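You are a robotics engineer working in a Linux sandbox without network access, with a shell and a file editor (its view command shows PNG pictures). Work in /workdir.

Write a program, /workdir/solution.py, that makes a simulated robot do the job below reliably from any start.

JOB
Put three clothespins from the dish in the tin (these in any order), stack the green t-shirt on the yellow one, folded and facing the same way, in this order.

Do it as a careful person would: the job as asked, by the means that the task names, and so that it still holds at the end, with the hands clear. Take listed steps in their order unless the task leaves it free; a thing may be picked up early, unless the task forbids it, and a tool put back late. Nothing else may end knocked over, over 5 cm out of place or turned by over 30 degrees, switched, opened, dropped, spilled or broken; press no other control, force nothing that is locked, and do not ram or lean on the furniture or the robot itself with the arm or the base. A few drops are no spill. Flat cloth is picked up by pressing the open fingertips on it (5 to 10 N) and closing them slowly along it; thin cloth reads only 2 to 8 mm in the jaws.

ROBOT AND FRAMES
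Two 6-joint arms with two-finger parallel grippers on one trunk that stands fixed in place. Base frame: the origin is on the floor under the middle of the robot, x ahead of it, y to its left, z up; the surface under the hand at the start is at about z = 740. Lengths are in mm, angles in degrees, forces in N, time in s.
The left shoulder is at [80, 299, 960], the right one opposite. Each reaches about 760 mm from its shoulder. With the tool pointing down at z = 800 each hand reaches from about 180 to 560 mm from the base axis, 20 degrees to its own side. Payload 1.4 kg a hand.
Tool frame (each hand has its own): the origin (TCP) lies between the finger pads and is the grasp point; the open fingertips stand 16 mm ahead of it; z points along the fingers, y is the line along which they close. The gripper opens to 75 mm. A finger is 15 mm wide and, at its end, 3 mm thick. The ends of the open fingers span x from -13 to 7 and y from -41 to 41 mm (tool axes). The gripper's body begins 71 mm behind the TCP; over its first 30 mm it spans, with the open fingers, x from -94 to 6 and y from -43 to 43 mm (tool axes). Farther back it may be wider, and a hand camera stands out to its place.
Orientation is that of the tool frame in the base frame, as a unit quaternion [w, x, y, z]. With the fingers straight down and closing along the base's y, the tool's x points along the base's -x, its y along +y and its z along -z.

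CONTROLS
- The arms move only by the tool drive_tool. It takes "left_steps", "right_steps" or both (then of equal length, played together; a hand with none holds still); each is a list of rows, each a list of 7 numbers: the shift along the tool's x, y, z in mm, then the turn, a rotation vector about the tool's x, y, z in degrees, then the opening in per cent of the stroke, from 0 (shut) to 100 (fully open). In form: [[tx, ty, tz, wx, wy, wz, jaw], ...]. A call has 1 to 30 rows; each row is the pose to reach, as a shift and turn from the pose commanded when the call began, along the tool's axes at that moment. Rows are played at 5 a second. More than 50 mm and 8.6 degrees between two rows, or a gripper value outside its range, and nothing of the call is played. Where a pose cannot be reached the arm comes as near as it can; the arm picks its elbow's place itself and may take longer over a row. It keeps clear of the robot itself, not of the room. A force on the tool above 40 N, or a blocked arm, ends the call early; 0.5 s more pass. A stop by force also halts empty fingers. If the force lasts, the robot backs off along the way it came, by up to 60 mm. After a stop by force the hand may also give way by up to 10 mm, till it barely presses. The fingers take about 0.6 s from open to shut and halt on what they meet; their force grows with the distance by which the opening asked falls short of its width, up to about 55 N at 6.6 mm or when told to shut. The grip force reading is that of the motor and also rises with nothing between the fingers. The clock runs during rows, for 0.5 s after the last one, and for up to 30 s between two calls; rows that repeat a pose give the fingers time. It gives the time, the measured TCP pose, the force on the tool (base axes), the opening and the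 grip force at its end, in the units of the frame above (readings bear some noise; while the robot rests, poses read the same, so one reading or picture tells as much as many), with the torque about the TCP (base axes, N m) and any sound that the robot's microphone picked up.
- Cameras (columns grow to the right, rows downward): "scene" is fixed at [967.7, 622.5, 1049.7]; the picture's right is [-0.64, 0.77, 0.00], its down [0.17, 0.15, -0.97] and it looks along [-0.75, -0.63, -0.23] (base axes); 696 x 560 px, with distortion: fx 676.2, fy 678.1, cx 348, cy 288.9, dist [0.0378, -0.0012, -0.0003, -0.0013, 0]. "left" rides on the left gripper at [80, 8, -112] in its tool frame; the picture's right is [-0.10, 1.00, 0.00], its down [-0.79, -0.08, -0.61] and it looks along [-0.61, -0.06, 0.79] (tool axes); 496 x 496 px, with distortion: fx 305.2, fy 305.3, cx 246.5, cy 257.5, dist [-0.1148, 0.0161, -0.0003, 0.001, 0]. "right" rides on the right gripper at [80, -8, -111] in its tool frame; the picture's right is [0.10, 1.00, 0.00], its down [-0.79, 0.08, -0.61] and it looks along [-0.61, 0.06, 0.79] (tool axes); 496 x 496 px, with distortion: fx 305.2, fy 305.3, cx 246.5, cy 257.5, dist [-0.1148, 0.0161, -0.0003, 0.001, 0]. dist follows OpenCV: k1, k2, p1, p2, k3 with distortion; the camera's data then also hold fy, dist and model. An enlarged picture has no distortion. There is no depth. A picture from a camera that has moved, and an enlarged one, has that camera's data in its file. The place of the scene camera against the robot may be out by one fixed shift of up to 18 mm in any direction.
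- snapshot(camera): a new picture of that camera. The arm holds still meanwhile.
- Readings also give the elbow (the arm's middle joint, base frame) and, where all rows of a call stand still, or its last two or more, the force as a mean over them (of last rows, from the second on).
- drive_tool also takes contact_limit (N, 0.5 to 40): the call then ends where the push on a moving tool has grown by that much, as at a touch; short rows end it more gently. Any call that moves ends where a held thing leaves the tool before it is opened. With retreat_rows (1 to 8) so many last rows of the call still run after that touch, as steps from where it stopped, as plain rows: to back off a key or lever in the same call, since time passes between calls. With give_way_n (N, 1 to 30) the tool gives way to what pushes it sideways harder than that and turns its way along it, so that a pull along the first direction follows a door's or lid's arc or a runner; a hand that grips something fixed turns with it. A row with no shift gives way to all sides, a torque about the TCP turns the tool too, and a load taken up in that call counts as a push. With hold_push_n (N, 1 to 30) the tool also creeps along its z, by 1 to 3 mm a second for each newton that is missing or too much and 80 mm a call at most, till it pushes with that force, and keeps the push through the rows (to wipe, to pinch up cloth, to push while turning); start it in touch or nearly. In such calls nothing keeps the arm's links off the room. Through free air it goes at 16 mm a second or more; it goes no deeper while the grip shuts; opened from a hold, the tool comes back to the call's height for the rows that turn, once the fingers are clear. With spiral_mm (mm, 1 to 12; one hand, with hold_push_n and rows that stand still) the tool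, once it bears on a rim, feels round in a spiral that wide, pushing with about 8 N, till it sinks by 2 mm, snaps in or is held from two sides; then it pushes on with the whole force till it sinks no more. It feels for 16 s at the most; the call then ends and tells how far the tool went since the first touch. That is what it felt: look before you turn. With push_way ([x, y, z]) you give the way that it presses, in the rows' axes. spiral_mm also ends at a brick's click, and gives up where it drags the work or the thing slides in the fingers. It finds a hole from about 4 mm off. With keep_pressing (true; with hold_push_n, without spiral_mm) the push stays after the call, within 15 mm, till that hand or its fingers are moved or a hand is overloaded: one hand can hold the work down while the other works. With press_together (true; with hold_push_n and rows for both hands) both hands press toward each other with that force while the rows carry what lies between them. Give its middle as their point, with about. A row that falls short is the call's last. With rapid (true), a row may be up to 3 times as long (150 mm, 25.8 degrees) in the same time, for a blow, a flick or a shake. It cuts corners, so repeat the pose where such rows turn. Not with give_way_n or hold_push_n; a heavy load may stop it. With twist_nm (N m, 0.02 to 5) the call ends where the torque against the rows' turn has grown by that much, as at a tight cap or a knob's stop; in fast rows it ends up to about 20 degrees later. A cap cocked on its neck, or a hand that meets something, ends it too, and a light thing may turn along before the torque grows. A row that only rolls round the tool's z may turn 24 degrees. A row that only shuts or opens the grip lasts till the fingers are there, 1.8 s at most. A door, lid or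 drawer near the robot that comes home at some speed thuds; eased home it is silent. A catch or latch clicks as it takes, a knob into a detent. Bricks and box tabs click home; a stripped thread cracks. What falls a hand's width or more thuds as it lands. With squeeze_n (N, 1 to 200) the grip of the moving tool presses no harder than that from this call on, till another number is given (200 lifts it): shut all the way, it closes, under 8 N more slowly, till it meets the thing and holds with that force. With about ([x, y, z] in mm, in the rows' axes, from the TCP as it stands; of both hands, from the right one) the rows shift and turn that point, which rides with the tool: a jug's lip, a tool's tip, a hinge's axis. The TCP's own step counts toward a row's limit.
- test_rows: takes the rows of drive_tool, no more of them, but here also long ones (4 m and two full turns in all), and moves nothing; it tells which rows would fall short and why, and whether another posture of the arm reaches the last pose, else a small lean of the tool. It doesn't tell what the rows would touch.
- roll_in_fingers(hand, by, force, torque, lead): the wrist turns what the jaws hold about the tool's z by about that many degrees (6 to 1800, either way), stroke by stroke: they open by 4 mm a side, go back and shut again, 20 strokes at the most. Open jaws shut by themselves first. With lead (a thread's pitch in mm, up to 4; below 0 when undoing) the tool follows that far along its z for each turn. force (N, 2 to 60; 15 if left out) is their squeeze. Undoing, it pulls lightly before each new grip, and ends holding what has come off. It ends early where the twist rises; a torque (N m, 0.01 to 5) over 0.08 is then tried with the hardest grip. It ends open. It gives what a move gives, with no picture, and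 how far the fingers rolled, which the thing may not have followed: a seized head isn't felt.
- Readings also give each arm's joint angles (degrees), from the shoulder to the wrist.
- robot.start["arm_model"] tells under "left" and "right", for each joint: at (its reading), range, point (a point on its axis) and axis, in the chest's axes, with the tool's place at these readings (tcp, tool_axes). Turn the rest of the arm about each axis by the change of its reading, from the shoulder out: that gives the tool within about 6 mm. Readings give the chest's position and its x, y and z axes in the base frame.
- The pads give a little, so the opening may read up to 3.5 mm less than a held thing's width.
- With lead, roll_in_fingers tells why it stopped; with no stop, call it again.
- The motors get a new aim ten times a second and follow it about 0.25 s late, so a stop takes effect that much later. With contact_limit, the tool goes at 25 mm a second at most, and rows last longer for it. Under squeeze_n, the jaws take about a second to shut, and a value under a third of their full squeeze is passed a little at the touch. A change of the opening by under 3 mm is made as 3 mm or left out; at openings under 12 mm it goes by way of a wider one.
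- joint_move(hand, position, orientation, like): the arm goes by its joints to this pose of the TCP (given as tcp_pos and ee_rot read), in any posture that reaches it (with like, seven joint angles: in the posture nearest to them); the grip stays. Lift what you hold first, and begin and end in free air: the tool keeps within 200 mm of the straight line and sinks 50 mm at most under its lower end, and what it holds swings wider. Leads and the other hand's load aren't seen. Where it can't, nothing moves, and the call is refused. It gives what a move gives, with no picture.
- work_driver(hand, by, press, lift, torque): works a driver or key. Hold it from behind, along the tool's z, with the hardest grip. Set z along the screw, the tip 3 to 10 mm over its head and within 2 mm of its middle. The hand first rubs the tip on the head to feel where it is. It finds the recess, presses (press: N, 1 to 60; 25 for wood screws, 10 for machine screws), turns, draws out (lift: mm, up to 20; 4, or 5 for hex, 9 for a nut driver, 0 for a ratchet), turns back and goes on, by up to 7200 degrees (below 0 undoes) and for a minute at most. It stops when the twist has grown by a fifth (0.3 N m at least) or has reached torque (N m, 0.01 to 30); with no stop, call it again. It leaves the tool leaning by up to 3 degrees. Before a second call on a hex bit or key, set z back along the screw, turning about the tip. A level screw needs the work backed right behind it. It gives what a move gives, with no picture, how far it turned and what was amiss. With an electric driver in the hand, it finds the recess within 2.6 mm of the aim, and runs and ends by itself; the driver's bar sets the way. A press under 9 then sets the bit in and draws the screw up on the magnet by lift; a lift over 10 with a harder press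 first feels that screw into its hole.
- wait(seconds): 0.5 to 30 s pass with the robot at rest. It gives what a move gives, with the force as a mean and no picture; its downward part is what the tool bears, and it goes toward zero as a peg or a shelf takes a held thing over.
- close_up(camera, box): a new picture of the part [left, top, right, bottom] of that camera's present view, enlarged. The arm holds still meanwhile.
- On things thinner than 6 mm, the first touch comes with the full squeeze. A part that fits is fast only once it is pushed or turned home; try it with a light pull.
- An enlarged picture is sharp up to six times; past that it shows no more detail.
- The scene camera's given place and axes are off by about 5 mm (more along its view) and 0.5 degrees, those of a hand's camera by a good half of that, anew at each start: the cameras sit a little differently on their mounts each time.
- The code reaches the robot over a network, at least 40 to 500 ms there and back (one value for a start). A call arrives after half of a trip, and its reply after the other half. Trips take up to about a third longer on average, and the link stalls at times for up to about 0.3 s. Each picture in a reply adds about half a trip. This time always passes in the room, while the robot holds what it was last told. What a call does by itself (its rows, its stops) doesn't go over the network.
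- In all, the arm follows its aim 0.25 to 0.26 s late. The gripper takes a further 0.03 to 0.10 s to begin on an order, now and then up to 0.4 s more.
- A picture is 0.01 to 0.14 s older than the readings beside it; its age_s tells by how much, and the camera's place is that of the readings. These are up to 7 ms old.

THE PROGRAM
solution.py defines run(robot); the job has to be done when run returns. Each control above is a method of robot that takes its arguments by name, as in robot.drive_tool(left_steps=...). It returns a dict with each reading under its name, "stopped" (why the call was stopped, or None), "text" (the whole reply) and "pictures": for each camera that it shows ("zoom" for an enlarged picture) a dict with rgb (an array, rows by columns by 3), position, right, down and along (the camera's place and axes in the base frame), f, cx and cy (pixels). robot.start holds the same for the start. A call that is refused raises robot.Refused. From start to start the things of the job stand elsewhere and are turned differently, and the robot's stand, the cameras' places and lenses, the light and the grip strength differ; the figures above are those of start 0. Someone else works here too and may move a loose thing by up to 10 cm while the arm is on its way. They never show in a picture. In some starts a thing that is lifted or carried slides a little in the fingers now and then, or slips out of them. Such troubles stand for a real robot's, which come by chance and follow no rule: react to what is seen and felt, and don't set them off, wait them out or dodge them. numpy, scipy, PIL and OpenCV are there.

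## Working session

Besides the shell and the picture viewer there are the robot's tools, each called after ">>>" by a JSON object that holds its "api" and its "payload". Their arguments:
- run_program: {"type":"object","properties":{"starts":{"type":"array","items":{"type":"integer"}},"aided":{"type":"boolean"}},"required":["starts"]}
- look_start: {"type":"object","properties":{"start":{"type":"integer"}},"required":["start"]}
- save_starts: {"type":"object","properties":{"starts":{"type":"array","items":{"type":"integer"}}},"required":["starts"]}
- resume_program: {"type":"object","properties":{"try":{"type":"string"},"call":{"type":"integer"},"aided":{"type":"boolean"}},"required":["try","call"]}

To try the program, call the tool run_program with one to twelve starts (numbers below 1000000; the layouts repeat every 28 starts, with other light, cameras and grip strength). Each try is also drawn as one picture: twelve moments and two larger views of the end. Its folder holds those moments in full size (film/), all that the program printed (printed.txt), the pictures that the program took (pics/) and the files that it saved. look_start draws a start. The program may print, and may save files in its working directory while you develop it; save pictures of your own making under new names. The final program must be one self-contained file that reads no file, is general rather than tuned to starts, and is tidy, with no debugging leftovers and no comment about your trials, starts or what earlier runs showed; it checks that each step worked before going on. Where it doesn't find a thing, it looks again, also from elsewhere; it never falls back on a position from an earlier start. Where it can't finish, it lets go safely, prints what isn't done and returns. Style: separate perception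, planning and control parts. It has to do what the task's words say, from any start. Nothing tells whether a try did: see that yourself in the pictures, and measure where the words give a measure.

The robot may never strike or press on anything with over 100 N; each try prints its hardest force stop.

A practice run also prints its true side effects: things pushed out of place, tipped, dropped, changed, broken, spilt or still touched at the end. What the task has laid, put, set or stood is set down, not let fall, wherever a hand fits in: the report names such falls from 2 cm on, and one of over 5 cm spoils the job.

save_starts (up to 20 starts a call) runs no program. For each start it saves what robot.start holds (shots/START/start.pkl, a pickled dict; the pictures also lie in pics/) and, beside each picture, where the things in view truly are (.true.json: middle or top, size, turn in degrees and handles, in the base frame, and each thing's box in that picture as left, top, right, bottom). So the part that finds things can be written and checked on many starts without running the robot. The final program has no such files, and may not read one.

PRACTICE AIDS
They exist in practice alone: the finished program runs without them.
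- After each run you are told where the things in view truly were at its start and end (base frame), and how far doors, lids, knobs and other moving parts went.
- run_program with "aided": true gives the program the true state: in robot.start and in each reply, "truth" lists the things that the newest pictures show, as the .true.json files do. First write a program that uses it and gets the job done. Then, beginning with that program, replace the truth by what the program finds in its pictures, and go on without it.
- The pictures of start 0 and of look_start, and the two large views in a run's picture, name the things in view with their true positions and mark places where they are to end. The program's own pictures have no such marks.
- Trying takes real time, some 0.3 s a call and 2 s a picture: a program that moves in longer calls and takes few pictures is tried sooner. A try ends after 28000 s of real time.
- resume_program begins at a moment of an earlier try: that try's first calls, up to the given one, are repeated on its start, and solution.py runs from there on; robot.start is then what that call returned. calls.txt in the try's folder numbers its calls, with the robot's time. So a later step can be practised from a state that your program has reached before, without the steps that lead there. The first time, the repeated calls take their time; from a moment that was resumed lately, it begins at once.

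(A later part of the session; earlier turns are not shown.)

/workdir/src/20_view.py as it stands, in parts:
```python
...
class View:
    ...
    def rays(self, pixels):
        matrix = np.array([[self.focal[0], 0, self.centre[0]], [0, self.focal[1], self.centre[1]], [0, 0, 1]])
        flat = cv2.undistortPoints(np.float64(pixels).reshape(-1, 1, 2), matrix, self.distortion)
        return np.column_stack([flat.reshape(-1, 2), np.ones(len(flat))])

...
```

>>> {"api": "run_program", "payload": {"starts": [0,1,2,4,6,9,12,15,19,23,26,27], "aided": true}}

```text
start 0: the program ran to its end; ended at 147 s after 115 calls; force stops 0; side effects: none; picture: runs/019_start0/film.png
truly, at the start (base frame, mm): clothespin middle [500.0, 284.0, 752.0], turned -91.0 degrees; wash tin top [382.0, 228.0, 744.0], turned -84.0 degrees; clothespin middle [552.0, 283.0, 752.0], turned -91.0 degrees; clothespin middle [604.0, 283.0, 752.0], turned -91.0 degrees; green t-shirt middle [490.0, -33.0, 775.0], its own corners (two of the hem, then the upper outer ends) [[483.0, -77.0, 741.0], [463.0, -27.0, 742.0], [481.0, 82.0, 741.0], [548.0, -73.0, 741.0]], the middle of its top edge [491.0, -4.0, 796.0], 18% lying open; tin middle [382.0, 228.0, 762.0], turned -84.0 degrees; dish middle [552.0, 283.0, 744.0], turned -91.0 degrees
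truly, at the end (base frame, mm): clothespin middle [500.0, 284.0, 752.0], turned -91.0 degrees; clothespin middle [545.0, 284.0, 752.0], turned -104.0 degrees; clothespin middle [591.0, 283.0, 752.0], turned -113.0 degrees; green t-shirt middle [494.0, 165.0, 764.0], its own corners (two of the hem, then the upper outer ends) [[603.0, 250.0, 748.0], [626.0, 159.0, 742.0], [580.0, 243.0, 758.0], [307.0, 180.0, 743.0]], the middle of its top edge [403.0, 174.0, 784.0], 30% lying open; folded yellow t-shirt middle [452.0, -390.0, 771.0], turned -82.0 degrees; tin middle [382.0, 228.0, 762.0], turned -84.0 degrees; folded blue t-shirt middle [452.0, -382.0, 750.0], turned -85.0 degrees; dish middle [552.0, 283.0, 744.0], turned -91.0 degrees; washing basket middle [761.0, -399.0, 790.0], turned -101.0 degrees
   ~~^^^^^
  File "solution.py", line 1019, in go
    if not grab(j, {h: spot_pinch(j, h, sil, P[h]) for h in HANDS}): raise Failure('missed')
                       ~~~~~~~~~~^^^^^^^^^^^^^^^^^
  File "solution.py", line 1005, in spot_pinch
    raise Failure('no pinch')
<run_path>.Failure: no pinch

start 1: the program ran to its end; ended at 39 s after 34 calls; force stops 0; side effects: wash tee is still touched; picture: runs/019_start1/film.png
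truly, at the start (base frame, mm): clothespin middle [612.0, 227.0, 752.0], turned -111.0 degrees; wash tin top [368.0, 233.0, 744.0], turned -76.0 degrees; clothespin middle [563.0, 245.0, 752.0], turned -111.0 degrees; clothespin middle [515.0, 264.0, 752.0], turned -111.0 degrees; green t-shirt middle [487.0, -29.0, 772.0], its own corners (two of the hem, then the upper outer ends) [[566.0, -25.0, 741.0], [494.0, -34.0, 741.0], [438.0, 69.0, 741.0], [542.0, -106.0, 741.0]], the middle of its top edge [403.0, -7.0, 745.0], 21% lying open; tin middle [368.0, 233.0, 762.0], turned -76.0 degrees; dish middle [563.0, 245.0, 744.0], turned -111.0 degrees; folded yellow t-shirt middle [429.0, -352.0, 771.0], turned -85.0 degrees; folded blue t-shirt middle [430.0, -346.0, 750.0], turned -88.0 degrees
truly, at the end (base frame, mm): clothespin middle [612.0, 227.0, 752.0], turned -111.0 degrees; clothespin middle [563.0, 245.0, 752.0], turned -111.0 degrees; clothespin middle [515.0, 264.0, 752.0], turned -111.0 degrees; green t-shirt middle [453.0, -42.0, 1269.0], its own corners (two of the hem, then the upper outer ends) [[532.0, -18.0, 1232.0], [496.0, -48.0, 1257.0], [467.0, 13.0, 1161.0], [494.0, -88.0, 1198.0]], the middle of its top edge [455.0, 5.0, 1198.0], 12% lying open; tin middle [368.0, 233.0, 762.0], turned -76.0 degrees; dish middle [563.0, 245.0, 744.0], turned -111.0 degrees
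st_corner(views, a.point(H), tipz); log('CORNER', g, tr()['own_corners'], tr()['neck']); save_air(H, [v0] + views, g)
  File "solution.py", line 545, in lowest_corner
    raise Failure("the t-shirt's lowest corner is not to be seen")
<run_path>.Failure: the t-shirt's lowest corner is not to be seen

start 2: the program ran to its end; ended at 45 s after 28 calls; force stops 0; side effects: wash tee is still touched; picture: runs/019_start2/film.png
truly, at the start (base frame, mm): clothespin middle [611.0, 236.0, 752.0], turned -110.0 degrees; wash tin top [376.0, 273.0, 744.0], turned -86.0 degrees; clothespin middle [562.0, 254.0, 752.0], turned -110.0 degrees; clothespin middle [513.0, 271.0, 752.0], turned -110.0 degrees; green t-shirt middle [493.0, -11.0, 772.0], its own corners (two of the hem, then the upper outer ends) [[414.0, -16.0, 741.0], [486.0, -7.0, 741.0], [542.0, -109.0, 741.0], [438.0, 66.0, 741.0]], the middle of its top edge [577.0, -33.0, 745.0], 20% lying open; tin middle [376.0, 273.0, 762.0], turned -86.0 degrees; dish middle [562.0, 254.0, 744.0], turned -110.0 degrees; folded yellow t-shirt middle [442.0, -362.0, 771.0], turned -90.0 degrees; folded blue t-shirt middle [441.0, -359.0, 750.0], turned -92.0 degrees
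truly, at the end (base frame, mm): clothespin middle [611.0, 236.0, 752.0], turned -110.0 degrees; clothespin middle [562.0, 254.0, 752.0], turned -110.0 degrees; clothespin middle [513.0, 271.0, 752.0], turned -110.0 degrees; green t-shirt middle [474.0, -43.0, 1392.0], its own corners (two of the hem, then the upper outer ends) [[472.0, -51.0, 1393.0], [495.0, -28.0, 1324.0], [528.0, 23.0, 1292.0], [412.0, -44.0, 1292.0]], the middle of its top edge [494.0, 2.0, 1332.0], 15% lying open; tin middle [376.0, 273.0, 762.0], turned -86.0 degrees; dish middle [562.0, 254.0, 744.0], turned -110.0 degrees
_height(v0, a.point(H)); L = a.point(H)[2] - low; log('HANG', H, 'L', L, tr())
                                       ~~~~~~~~~~~~~^^^^^^^^^^^^^^^^
  File "solution.py", line 530, in lowest_height
    raise Failure("no t-shirt hangs from the hand")
<run_path>.Failure: no t-shirt hangs from the hand

start 4: the program ran to its end; ended at 33 s after 28 calls; force stops 0; side effects: wash tee is still touched; picture: runs/019_start4/film.png
truly, at the start (base frame, mm): clothespin middle [522.0, 283.0, 752.0], turned -120.0 degrees; wash tin top [384.0, 256.0, 744.0], turned -96.0 degrees; clothespin middle [567.0, 257.0, 752.0], turned -120.0 degrees; clothespin middle [612.0, 231.0, 752.0], turned -120.0 degrees; green t-shirt middle [490.0, -83.0, 775.0], its own corners (two of the hem, then the upper outer ends) [[483.0, -127.0, 741.0], [463.0, -77.0, 742.0], [481.0, 32.0, 741.0], [548.0, -123.0, 741.0]], the middle of its top edge [491.0, -54.0, 796.0], 18% lying open; tin middle [384.0, 256.0, 762.0], turned -96.0 degrees
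truly, at the end (base frame, mm): clothespin middle [522.0, 283.0, 752.0], turned -120.0 degrees; clothespin middle [567.0, 257.0, 752.0], turned -120.0 degrees; clothespin middle [612.0, 231.0, 752.0], turned -120.0 degrees; green t-shirt middle [503.0, -62.0, 1388.0], its own corners (two of the hem, then the upper outer ends) [[494.0, -9.0, 1340.0], [498.0, -2.0, 1321.0], [511.0, 38.0, 1361.0], [590.0, -66.0, 1303.0]], the middle of its top edge [456.0, -73.0, 1452.0], 14% lying open; tin middle [384.0, 256.0, 762.0], turned -96.0 degrees; dish middle [567.0, 257.0, 744.0], turned -120.0 degrees
_height(v0, a.point(H)); L = a.point(H)[2] - low; log('HANG', H, 'L', L, tr())
                                       ~~~~~~~~~~~~~^^^^^^^^^^^^^^^^
  File "solution.py", line 530, in lowest_height
    raise Failure("no t-shirt hangs from the hand")
<run_path>.Failure: no t-shirt hangs from the hand

start 6: the program ran to its end; ended at 33 s after 28 calls; force stops 0; side effects: wash tee is still touched; picture: runs/019_start6/film.png
truly, at the start (base frame, mm): clothespin middle [519.0, 342.0, 752.0], turned -95.0 degrees; wash tin top [389.0, 347.0, 744.0], turned -91.0 degrees; clothespin middle [571.0, 338.0, 752.0], turned -95.0 degrees; clothespin middle [623.0, 333.0, 752.0], turned -95.0 degrees; green t-shirt middle [490.0, 93.0, 775.0], its own corners (two of the hem, then the upper outer ends) [[497.0, 137.0, 741.0], [517.0, 87.0, 742.0], [499.0, -23.0, 741.0], [432.0, 132.0, 741.0]], the middle of its top edge [489.0, 63.0, 797.0], 18% lying open; tin middle [389.0, 347.0, 762.0], turned -91.0 degrees; folded yellow t-shirt middle [433.0, -295.0, 771.0], turned -89.0 degrees; folded blue t-shirt middle [432.0, -292.0, 750.0], turned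 -91.0 degrees; dish middle [571.0, 338.0, 744.0], turned -95.0 degrees
truly, at the end (base frame, mm): clothespin middle [519.0, 342.0, 752.0], turned -95.0 degrees; clothespin middle [571.0, 338.0, 752.0], turned -95.0 degrees; clothespin middle [623.0, 333.0, 752.0], turned -95.0 degrees; green t-shirt middle [467.0, 59.0, 1400.0], its own corners (two of the hem, then the upper outer ends) [[483.0, 26.0, 1252.0], [481.0, 9.0, 1258.0], [475.0, -22.0, 1363.0], [448.0, 42.0, 1405.0]], the middle of its top edge [425.0, 38.0, 1474.0], 12% lying open; folded yellow t-shirt middle [433.0, -295.0, 771.0], turned -89.0 degrees; folded blue t-shirt middle [432.0, -292.0, 750.0], turned -91.0 degrees
_height(v0, a.point(H)); L = a.point(H)[2] - low; log('HANG', H, 'L', L, tr())
                                       ~~~~~~~~~~~~~^^^^^^^^^^^^^^^^
  File "solution.py", line 530, in lowest_height
    raise Failure("no t-shirt hangs from the hand")
<run_path>.Failure: no t-shirt hangs from the hand

start 9: the program ran to its end; ended at 44 s after 28 calls; force stops 0; side effects: wash tee is still touched; picture: runs/019_start9/film.png
truly, at the start (base frame, mm): clothespin middle [605.0, 306.0, 752.0], turned -118.0 degrees; wash tin top [380.0, 391.0, 744.0], turned -90.0 degrees; clothespin middle [559.0, 331.0, 752.0], turned -118.0 degrees; clothespin middle [513.0, 355.0, 752.0], turned -118.0 degrees; green t-shirt middle [490.0, 93.0, 775.0], its own corners (two of the hem, then the upper outer ends) [[497.0, 137.0, 741.0], [517.0, 87.0, 742.0], [499.0, -23.0, 741.0], [432.0, 133.0, 741.0]], the middle of its top edge [489.0, 64.0, 797.0], 18% lying open; folded yellow t-shirt middle [433.0, -295.0, 771.0], turned -89.0 degrees; folded blue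 t-shirt middle [432.0, -292.0, 750.0], turned -91.0 degrees; tin middle [380.0, 391.0, 762.0], turned -90.0 degrees; washing basket middle [728.0, -280.0, 790.0], turned -80.0 degrees; dish middle [559.0, 331.0, 744.0], turned -118.0 degrees
truly, at the end (base frame, mm): clothespin middle [605.0, 306.0, 752.0], turned -118.0 degrees; clothespin middle [559.0, 331.0, 752.0], turned -118.0 degrees; clothespin middle [513.0, 355.0, 752.0], turned -118.0 degrees; green t-shirt middle [478.0, 61.0, 1384.0], its own corners (two of the hem, then the upper outer ends) [[486.0, 21.0, 1237.0], [483.0, 10.0, 1242.0], [493.0, -25.0, 1346.0], [467.0, 44.0, 1399.0]], the middle of its top edge [446.0, 36.0, 1458.0], 12% lying open; folded yellow t-shirt middle [433.0, -295.0, 771.0], turned -89.0 degrees
_height(v0, a.point(H)); L = a.point(H)[2] - low; log('HANG', H, 'L', L, tr())
                                       ~~~~~~~~~~~~~^^^^^^^^^^^^^^^^
  File "solution.py", line 530, in lowest_height
    raise Failure("no t-shirt hangs from the hand")
<run_path>.Failure: no t-shirt hangs from the hand

start 12: the program ran to its end; ended at 32 s after 28 calls; force stops 0; side effects: wash tee is still touched; picture: runs/019_start12/film.png
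truly, at the start (base frame, mm): clothespin middle [560.0, 410.0, 752.0], turned -71.0 degrees; wash tin top [322.0, 383.0, 744.0], turned -69.0 degrees; clothespin middle [462.0, 376.0, 752.0], turned -71.0 degrees; clothespin middle [511.0, 393.0, 752.0], turned -71.0 degrees; green t-shirt middle [437.0, 121.0, 772.0], its own corners (two of the hem, then the upper outer ends) [[516.0, 125.0, 741.0], [444.0, 116.0, 741.0], [388.0, 219.0, 741.0], [492.0, 44.0, 741.0]], the middle of its top edge [353.0, 143.0, 745.0], 21% lying open; tin middle [322.0, 383.0, 762.0], turned -69.0 degrees; dish middle [511.0, 393.0, 744.0], turned -71.0 degrees; folded yellow t-shirt middle [376.0, -269.0, 771.0], turned -89.0 degrees; folded blue t-shirt middle [374.0, -266.0, 750.0], turned -92.0 degrees
truly, at the end (base frame, mm): clothespin middle [560.0, 410.0, 752.0], turned -71.0 degrees; clothespin middle [462.0, 376.0, 752.0], turned -71.0 degrees; clothespin middle [511.0, 393.0, 752.0], turned -71.0 degrees; green t-shirt middle [459.0, 60.0, 1394.0], its own corners (two of the hem, then the upper outer ends) [[490.0, 109.0, 1356.0], [483.0, 37.0, 1347.0], [468.0, 54.0, 1385.0], [504.0, 110.0, 1259.0]], the middle of its top edge [460.0, 15.0, 1266.0], 13% lying open
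_height(v0, a.point(H)); L = a.point(H)[2] - low; log('HANG', H, 'L', L, tr())
                                       ~~~~~~~~~~~~~^^^^^^^^^^^^^^^^
  File "solution.py", line 530, in lowest_height
    raise Failure("no t-shirt hangs from the hand")
<run_path>.Failure: no t-shirt hangs from the hand

start 15: the program ran to its end; ended at 138 s after 107 calls; force stops 0; side effects: wash tee is still touched; picture: runs/019_start15/film.png
truly, at the start (base frame, mm): clothespin middle [620.0, 131.0, 752.0], turned -97.0 degrees; wash tin top [390.0, 161.0, 744.0], turned -95.0 degrees; clothespin middle [568.0, 137.0, 752.0], turned -97.0 degrees; clothespin middle [517.0, 143.0, 752.0], turned -97.0 degrees; green t-shirt middle [487.0, -129.0, 772.0], its own corners (two of the hem, then the upper outer ends) [[566.0, -125.0, 741.0], [494.0, -134.0, 741.0], [438.0, -31.0, 741.0], [542.0, -206.0, 741.0]], the middle of its top edge [403.0, -107.0, 745.0], 21% lying open; tin middle [390.0, 161.0, 762.0], turned -95.0 degrees; dish middle [568.0, 137.0, 744.0], turned -97.0 degrees
truly, at the end (base frame, mm): clothespin middle [620.0, 131.0, 752.0], turned -97.0 degrees; clothespin middle [568.0, 137.0, 752.0], turned -97.0 degrees; clothespin middle [517.0, 143.0, 752.0], turned -97.0 degrees; green t-shirt middle [455.0, 134.0, 1183.0], its own corners (two of the hem, then the upper outer ends) [[468.0, 166.0, 1217.0], [435.0, 194.0, 1131.0], [405.0, 77.0, 941.0], [478.0, 152.0, 1283.0]], the middle of its top edge [372.0, 189.0, 1167.0], 12% lying open
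 688, in call
    rep = getattr(s.robot, name)(**kw); s.n += 1
           ~~~~~~~~~~~~^^
Refused: -261 is not a number from 0 to 696

start 19: the program ran to its end; ended at 39 s after 34 calls; force stops 0; side effects: wash tee is still touched; picture: runs/019_start19/film.png
truly, at the start (base frame, mm): clothespin middle [615.0, 293.0, 752.0], turned -90.0 degrees; wash tin top [379.0, 233.0, 744.0], turned -94.0 degrees; clothespin middle [511.0, 293.0, 752.0], turned -90.0 degrees; clothespin middle [563.0, 293.0, 752.0], turned -90.0 degrees; green t-shirt middle [487.0, -29.0, 772.0], its own corners (two of the hem, then the upper outer ends) [[566.0, -25.0, 741.0], [494.0, -34.0, 741.0], [438.0, 69.0, 741.0], [542.0, -106.0, 741.0]], the middle of its top edge [403.0, -7.0, 745.0], 21% lying open; tin middle [379.0, 233.0, 762.0], turned -94.0 degrees; folded yellow t-shirt middle [444.0, -356.0, 771.0], turned -95.0 degrees; folded blue t-shirt middle [442.0, -358.0, 750.0], turned -98.0 degrees
truly, at the end (base frame, mm): clothespin middle [615.0, 293.0, 752.0], turned -90.0 degrees; wash tin top [379.0, 233.0, 744.0], turned -94.0 degrees; clothespin middle [511.0, 293.0, 752.0], turned -90.0 degrees; clothespin middle [563.0, 293.0, 752.0], turned -90.0 degrees; green t-shirt middle [465.0, -37.0, 1264.0], its own corners (two of the hem, then the upper outer ends) [[538.0, -11.0, 1191.0], [506.0, -33.0, 1253.0], [468.0, 13.0, 1155.0], [498.0, -53.0, 1224.0]], the middle of its top edge [461.0, 1.0, 1191.0], 14% lying open; tin middle [379.0, 233.0, 762.0], turned -94.0 degrees
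st_corner(views, a.point(H), tipz); log('CORNER', g, tr()['own_corners'], tr()['neck']); save_air(H, [v0] + views, g)
  File "solution.py", line 545, in lowest_corner
    raise Failure("the t-shirt's lowest corner is not to be seen")
<run_path>.Failure: the t-shirt's lowest corner is not to be seen

start 23: the program ran to its end; ended at 38 s after 28 calls; force stops 0; side effects: wash tee is still touched; picture: runs/019_start23/film.png
truly, at the start (base frame, mm): clothespin middle [465.0, 382.0, 752.0], turned -91.0 degrees; wash tin top [323.0, 449.0, 744.0], turned -93.0 degrees; clothespin middle [517.0, 381.0, 752.0], turned -91.0 degrees; clothespin middle [569.0, 380.0, 752.0], turned -91.0 degrees; green t-shirt middle [440.0, 143.0, 775.0], its own corners (two of the hem, then the upper outer ends) [[447.0, 187.0, 741.0], [467.0, 137.0, 742.0], [450.0, 27.0, 741.0], [382.0, 182.0, 741.0]], the middle of its top edge [439.0, 113.0, 797.0], 18% lying open; tin middle [323.0, 449.0, 762.0], turned -93.0 degrees; dish middle [517.0, 381.0, 744.0], turned -91.0 degrees; folded yellow t-shirt middle [400.0, -287.0, 771.0], turned -90.0 degrees; folded blue t-shirt middle [398.0, -285.0, 750.0], turned -93.0 degrees
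truly, at the end (base frame, mm): clothespin middle [465.0, 382.0, 752.0], turned -91.0 degrees; wash tin top [323.0, 449.0, 744.0], turned -93.0 degrees; clothespin middle [517.0, 381.0, 752.0], turned -91.0 degrees; clothespin middle [569.0, 380.0, 752.0], turned -91.0 degrees; green t-shirt middle [467.0, 64.0, 1400.0], its own corners (two of the hem, then the upper outer ends) [[460.0, 42.0, 1249.0], [486.0, 30.0, 1253.0], [494.0, -18.0, 1369.0], [485.0, 69.0, 1396.0]], the middle of its top edge [407.0, 59.0, 1460.0], 13% lying open
_height(v0, a.point(H)); L = a.point(H)[2] - low; log('HANG', H, 'L', L, tr())
                                       ~~~~~~~~~~~~~^^^^^^^^^^^^^^^^
  File "solution.py", line 530, in lowest_height
    raise Failure("no t-shirt hangs from the hand")
<run_path>.Failure: no t-shirt hangs from the hand

start 26: the program ran to its end; ended at 35 s after 28 calls; force stops 0; side effects: wash tee is still touched; picture: runs/019_start26/film.png
truly, at the start (base frame, mm): clothespin middle [619.0, 155.0, 752.0], turned -86.0 degrees; wash tin top [367.0, 168.0, 744.0], turned -93.0 degrees; clothespin middle [515.0, 147.0, 752.0], turned -86.0 degrees; clothespin middle [567.0, 151.0, 752.0], turned -86.0 degrees; green t-shirt middle [490.0, -133.0, 775.0], its own corners (two of the hem, then the upper outer ends) [[483.0, -177.0, 741.0], [463.0, -127.0, 742.0], [480.0, -18.0, 741.0], [548.0, -173.0, 741.0]], the middle of its top edge [491.0, -104.0, 796.0], 18% lying open; tin middle [367.0, 168.0, 762.0], turned -93.0 degrees; dish middle [567.0, 151.0, 744.0], turned -86.0 degrees
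truly, at the end (base frame, mm): clothespin middle [619.0, 155.0, 752.0], turned -86.0 degrees; wash tin top [367.0, 168.0, 744.0], turned -93.0 degrees; clothespin middle [515.0, 147.0, 752.0], turned -86.0 degrees; clothespin middle [567.0, 151.0, 752.0], turned -86.0 degrees; green t-shirt middle [483.0, -54.0, 1416.0], its own corners (two of the hem, then the upper outer ends) [[489.0, -31.0, 1328.0], [475.0, -11.0, 1331.0], [436.0, 15.0, 1374.0], [556.0, -20.0, 1377.0]], the middle of its top edge [425.0, -77.0, 1455.0], 14% lying open; tin middle [367.0, 168.0, 762.0], turned -93.0 degrees; dish middle [567.0, 151.0, 744.0], turned -86.0 degrees
_height(v0, a.point(H)); L = a.point(H)[2] - low; log('HANG', H, 'L', L, tr())
                                       ~~~~~~~~~~~~~^^^^^^^^^^^^^^^^
  File "solution.py", line 530, in lowest_height
    raise Failure("no t-shirt hangs from the hand")
<run_path>.Failure: no t-shirt hangs from the hand

start 27: the program ran to its end; ended at 47 s after 34 calls; force stops 0; side effects: wash tee is still touched; picture: runs/019_start27/film.png
truly, at the start (base frame, mm): clothespin middle [564.0, 241.0, 752.0], turned -93.0 degrees; wash tin top [377.0, 235.0, 744.0], turned -79.0 degrees; clothespin middle [616.0, 238.0, 752.0], turned -93.0 degrees; clothespin middle [512.0, 244.0, 752.0], turned -93.0 degrees; green t-shirt middle [487.0, -29.0, 772.0], its own corners (two of the hem, then the upper outer ends) [[566.0, -25.0, 741.0], [494.0, -34.0, 741.0], [438.0, 69.0, 741.0], [542.0, -106.0, 741.0]], the middle of its top edge [403.0, -7.0, 745.0], 21% lying open; tin middle [377.0, 235.0, 762.0], turned -79.0 degrees; dish middle [564.0, 241.0, 744.0], turned -93.0 degrees; folded yellow t-shirt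 middle [449.0, -362.0, 771.0], turned -104.0 degrees; folded blue t-shirt middle [448.0, -360.0, 750.0], turned -107.0 degrees
truly, at the end (base frame, mm): clothespin middle [564.0, 241.0, 752.0], turned -93.0 degrees; clothespin middle [616.0, 238.0, 752.0], turned -93.0 degrees; clothespin middle [512.0, 244.0, 752.0], turned -93.0 degrees; green t-shirt middle [463.0, -45.0, 1287.0], its own corners (two of the hem, then the upper outer ends) [[543.0, -40.0, 1235.0], [502.0, -56.0, 1277.0], [475.0, 12.0, 1182.0], [510.0, -70.0, 1228.0]], the middle of its top edge [463.0, 4.0, 1216.0], 13% lying open; tin middle [377.0, 235.0, 762.0], turned -79.0 degrees
st_corner(views, a.point(H), tipz); log('CORNER', g, tr()['own_corners'], tr()['neck']); save_air(H, [v0] + views, g)
  File "solution.py", line 545, in lowest_corner
    raise Failure("the t-shirt's lowest corner is not to be seen")
<run_path>.Failure: the t-shirt's lowest corner is not to be seen
```

```bash
cd /workdir; for r in runs/019_*; do echo "== $r"; grep -E "GOT|LENGTH|TAUT|closing|Failure:|Error" $r/log.txt | cut -c1-150 | sed 's/np.float64//g' | tr '\n' '|'; echo; done
```

```text
== runs/019_start0
GOT {'right': 6.8}|GOT air left 2.2 [ 4.6 -3.6  1.2]|LENGTH 0 214.70000000000005|GOT air right 2.4 [3.8 3.9 0.2]|LENGTH 1 357.0|GOT air left 5.2 [ 4.6 -3.4  1.3]|LENGTH 2 346.4000000000001|GOT air right 2.8 [4.4 4.2 0.8]|LENGTH 3 374.4000000000001|GOT air left 6.2 [ 4.9 -3.1  1.2]|LENGTH 4 382.0|TAUT 615.25|<run_path>.Failure: no pinch|
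== runs/019_start1
GOT {'right': 5.1}|    L = regrasp(j, H); log('LENGTH', k, L)|<run_path>.Failure: the t-shirt's lowest corner is not to be seen|
== runs/019_start12
GOT {'left': 3.5}|    L = regrasp(j, H); log('LENGTH', k, L)|<run_path>.Failure: no t-shirt hangs from the hand|
== runs/019_start15
GOT {'right': 3.9}|GOT air left 4.1 [ 4.2 -3.6  2.2]|LENGTH 0 322.70000000000005|GOT air right 2.3 [3.8 4.2 0.8]|LENGTH 1 338.70000000000005|GOT air left 5.1 [ 3.1 -4.1  1.8]|LENGTH 2 385.0|GOT air right 5.5 [4.4 5.2 1.7]|LENGTH 3 388.79999999999995|GOT air left 2.4 [ 4.1 -3.7  2.5]|LENGTH 4 395.0|TAUT 629.5|    level_out(j, L); d = taut(j, L - 45, 480, 1250, 75, j.y0); log('TAUT', d); peek(j, 'diag', A([480, j.y0, 1080]), 330)|
== runs/019_start19
GOT {'right': 6.5}|    L = regrasp(j, H); log('LENGTH', k, L)|<run_path>.Failure: the t-shirt's lowest corner is not to be seen|
== runs/019_start2
GOT {'right': 8.0}|    L = regrasp(j, H); log('LENGTH', k, L)|<run_path>.Failure: no t-shirt hangs from the hand|
== runs/019_start23
GOT {'left': 8.2}|    L = regrasp(j, H); log('LENGTH', k, L)|<run_path>.Failure: no t-shirt hangs from the hand|
== runs/019_start26
GOT {'right': 7.4}|    L = regrasp(j, H); log('LENGTH', k, L)|<run_path>.Failure: no t-shirt hangs from the hand|
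== runs/019_start27
GOT {'right': 5.0}|    L = regrasp(j, H); log('LENGTH', k, L)|<run_path>.Failure: the t-shirt's lowest corner is not to be seen|
== runs/019_start4
GOT {'right': 7.5}|    L = regrasp(j, H); log('LENGTH', k, L)|<run_path>.Failure: no t-shirt hangs from the hand|
== runs/019_start6
GOT {'left': 8.3}|    L = regrasp(j, H); log('LENGTH', k, L)|<run_path>.Failure: no t-shirt hangs from the hand|
== runs/019_start9
GOT {'left': 8.4}|    L = regrasp(j, H); log('LENGTH', k, L)|<run_path>.Failure: no t-shirt hangs from the hand|
```

```bash
cd /workdir; ls; ls runs | tail -30; wc -l src/*.py exp/*.py tools/*
```

```text
exp
pics
runs
shots
solution.py
src
start0
tools
v
006_start23
006_start25
006_start26
006_start27
006_start6
006_start9
007_start20
008_start20
009_start20
010_start20
011_start20
012_start20
013_start20
014_start20
015_start20
016_start20
017_start20
018_start20
019_start0
019_start1
019_start12
019_start15
019_start19
019_start2
019_start23
019_start26
019_start27
019_start4
019_start6
019_start9
   27 src/00_head.py
  126 src/10_geom.py
  283 src/20_view.py
  115 src/30_ground.py
   48 src/40_plan.py
   75 src/50_control.py
  107 src/lib0.py
   57 exp/dev.py
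   26 exp/e1.py
   71 exp/e10.py
   26 exp/e2.py
   43 exp/e3.py
   93 exp/e4.py
   25 exp/e5.py
   25 exp/e6.py
   34 exp/e7.py
   11 exp/e8.py
   13 exp/e9.py
  221 exp/job.py
   68 tools/ba.py
   42 tools/ba2.py
   16 tools/cal1.py
   28 tools/cal2.py
   22 tools/camerr.py
   21 tools/col.py
   20 tools/fake.py
   19 tools/kin.py
   14 tools/lay.py
    2 tools/mk.sh
   16 tools/mont.py
    7 tools/show.py
   10 tools/t1.py
   10 tools/t2.py
 1721 total
```

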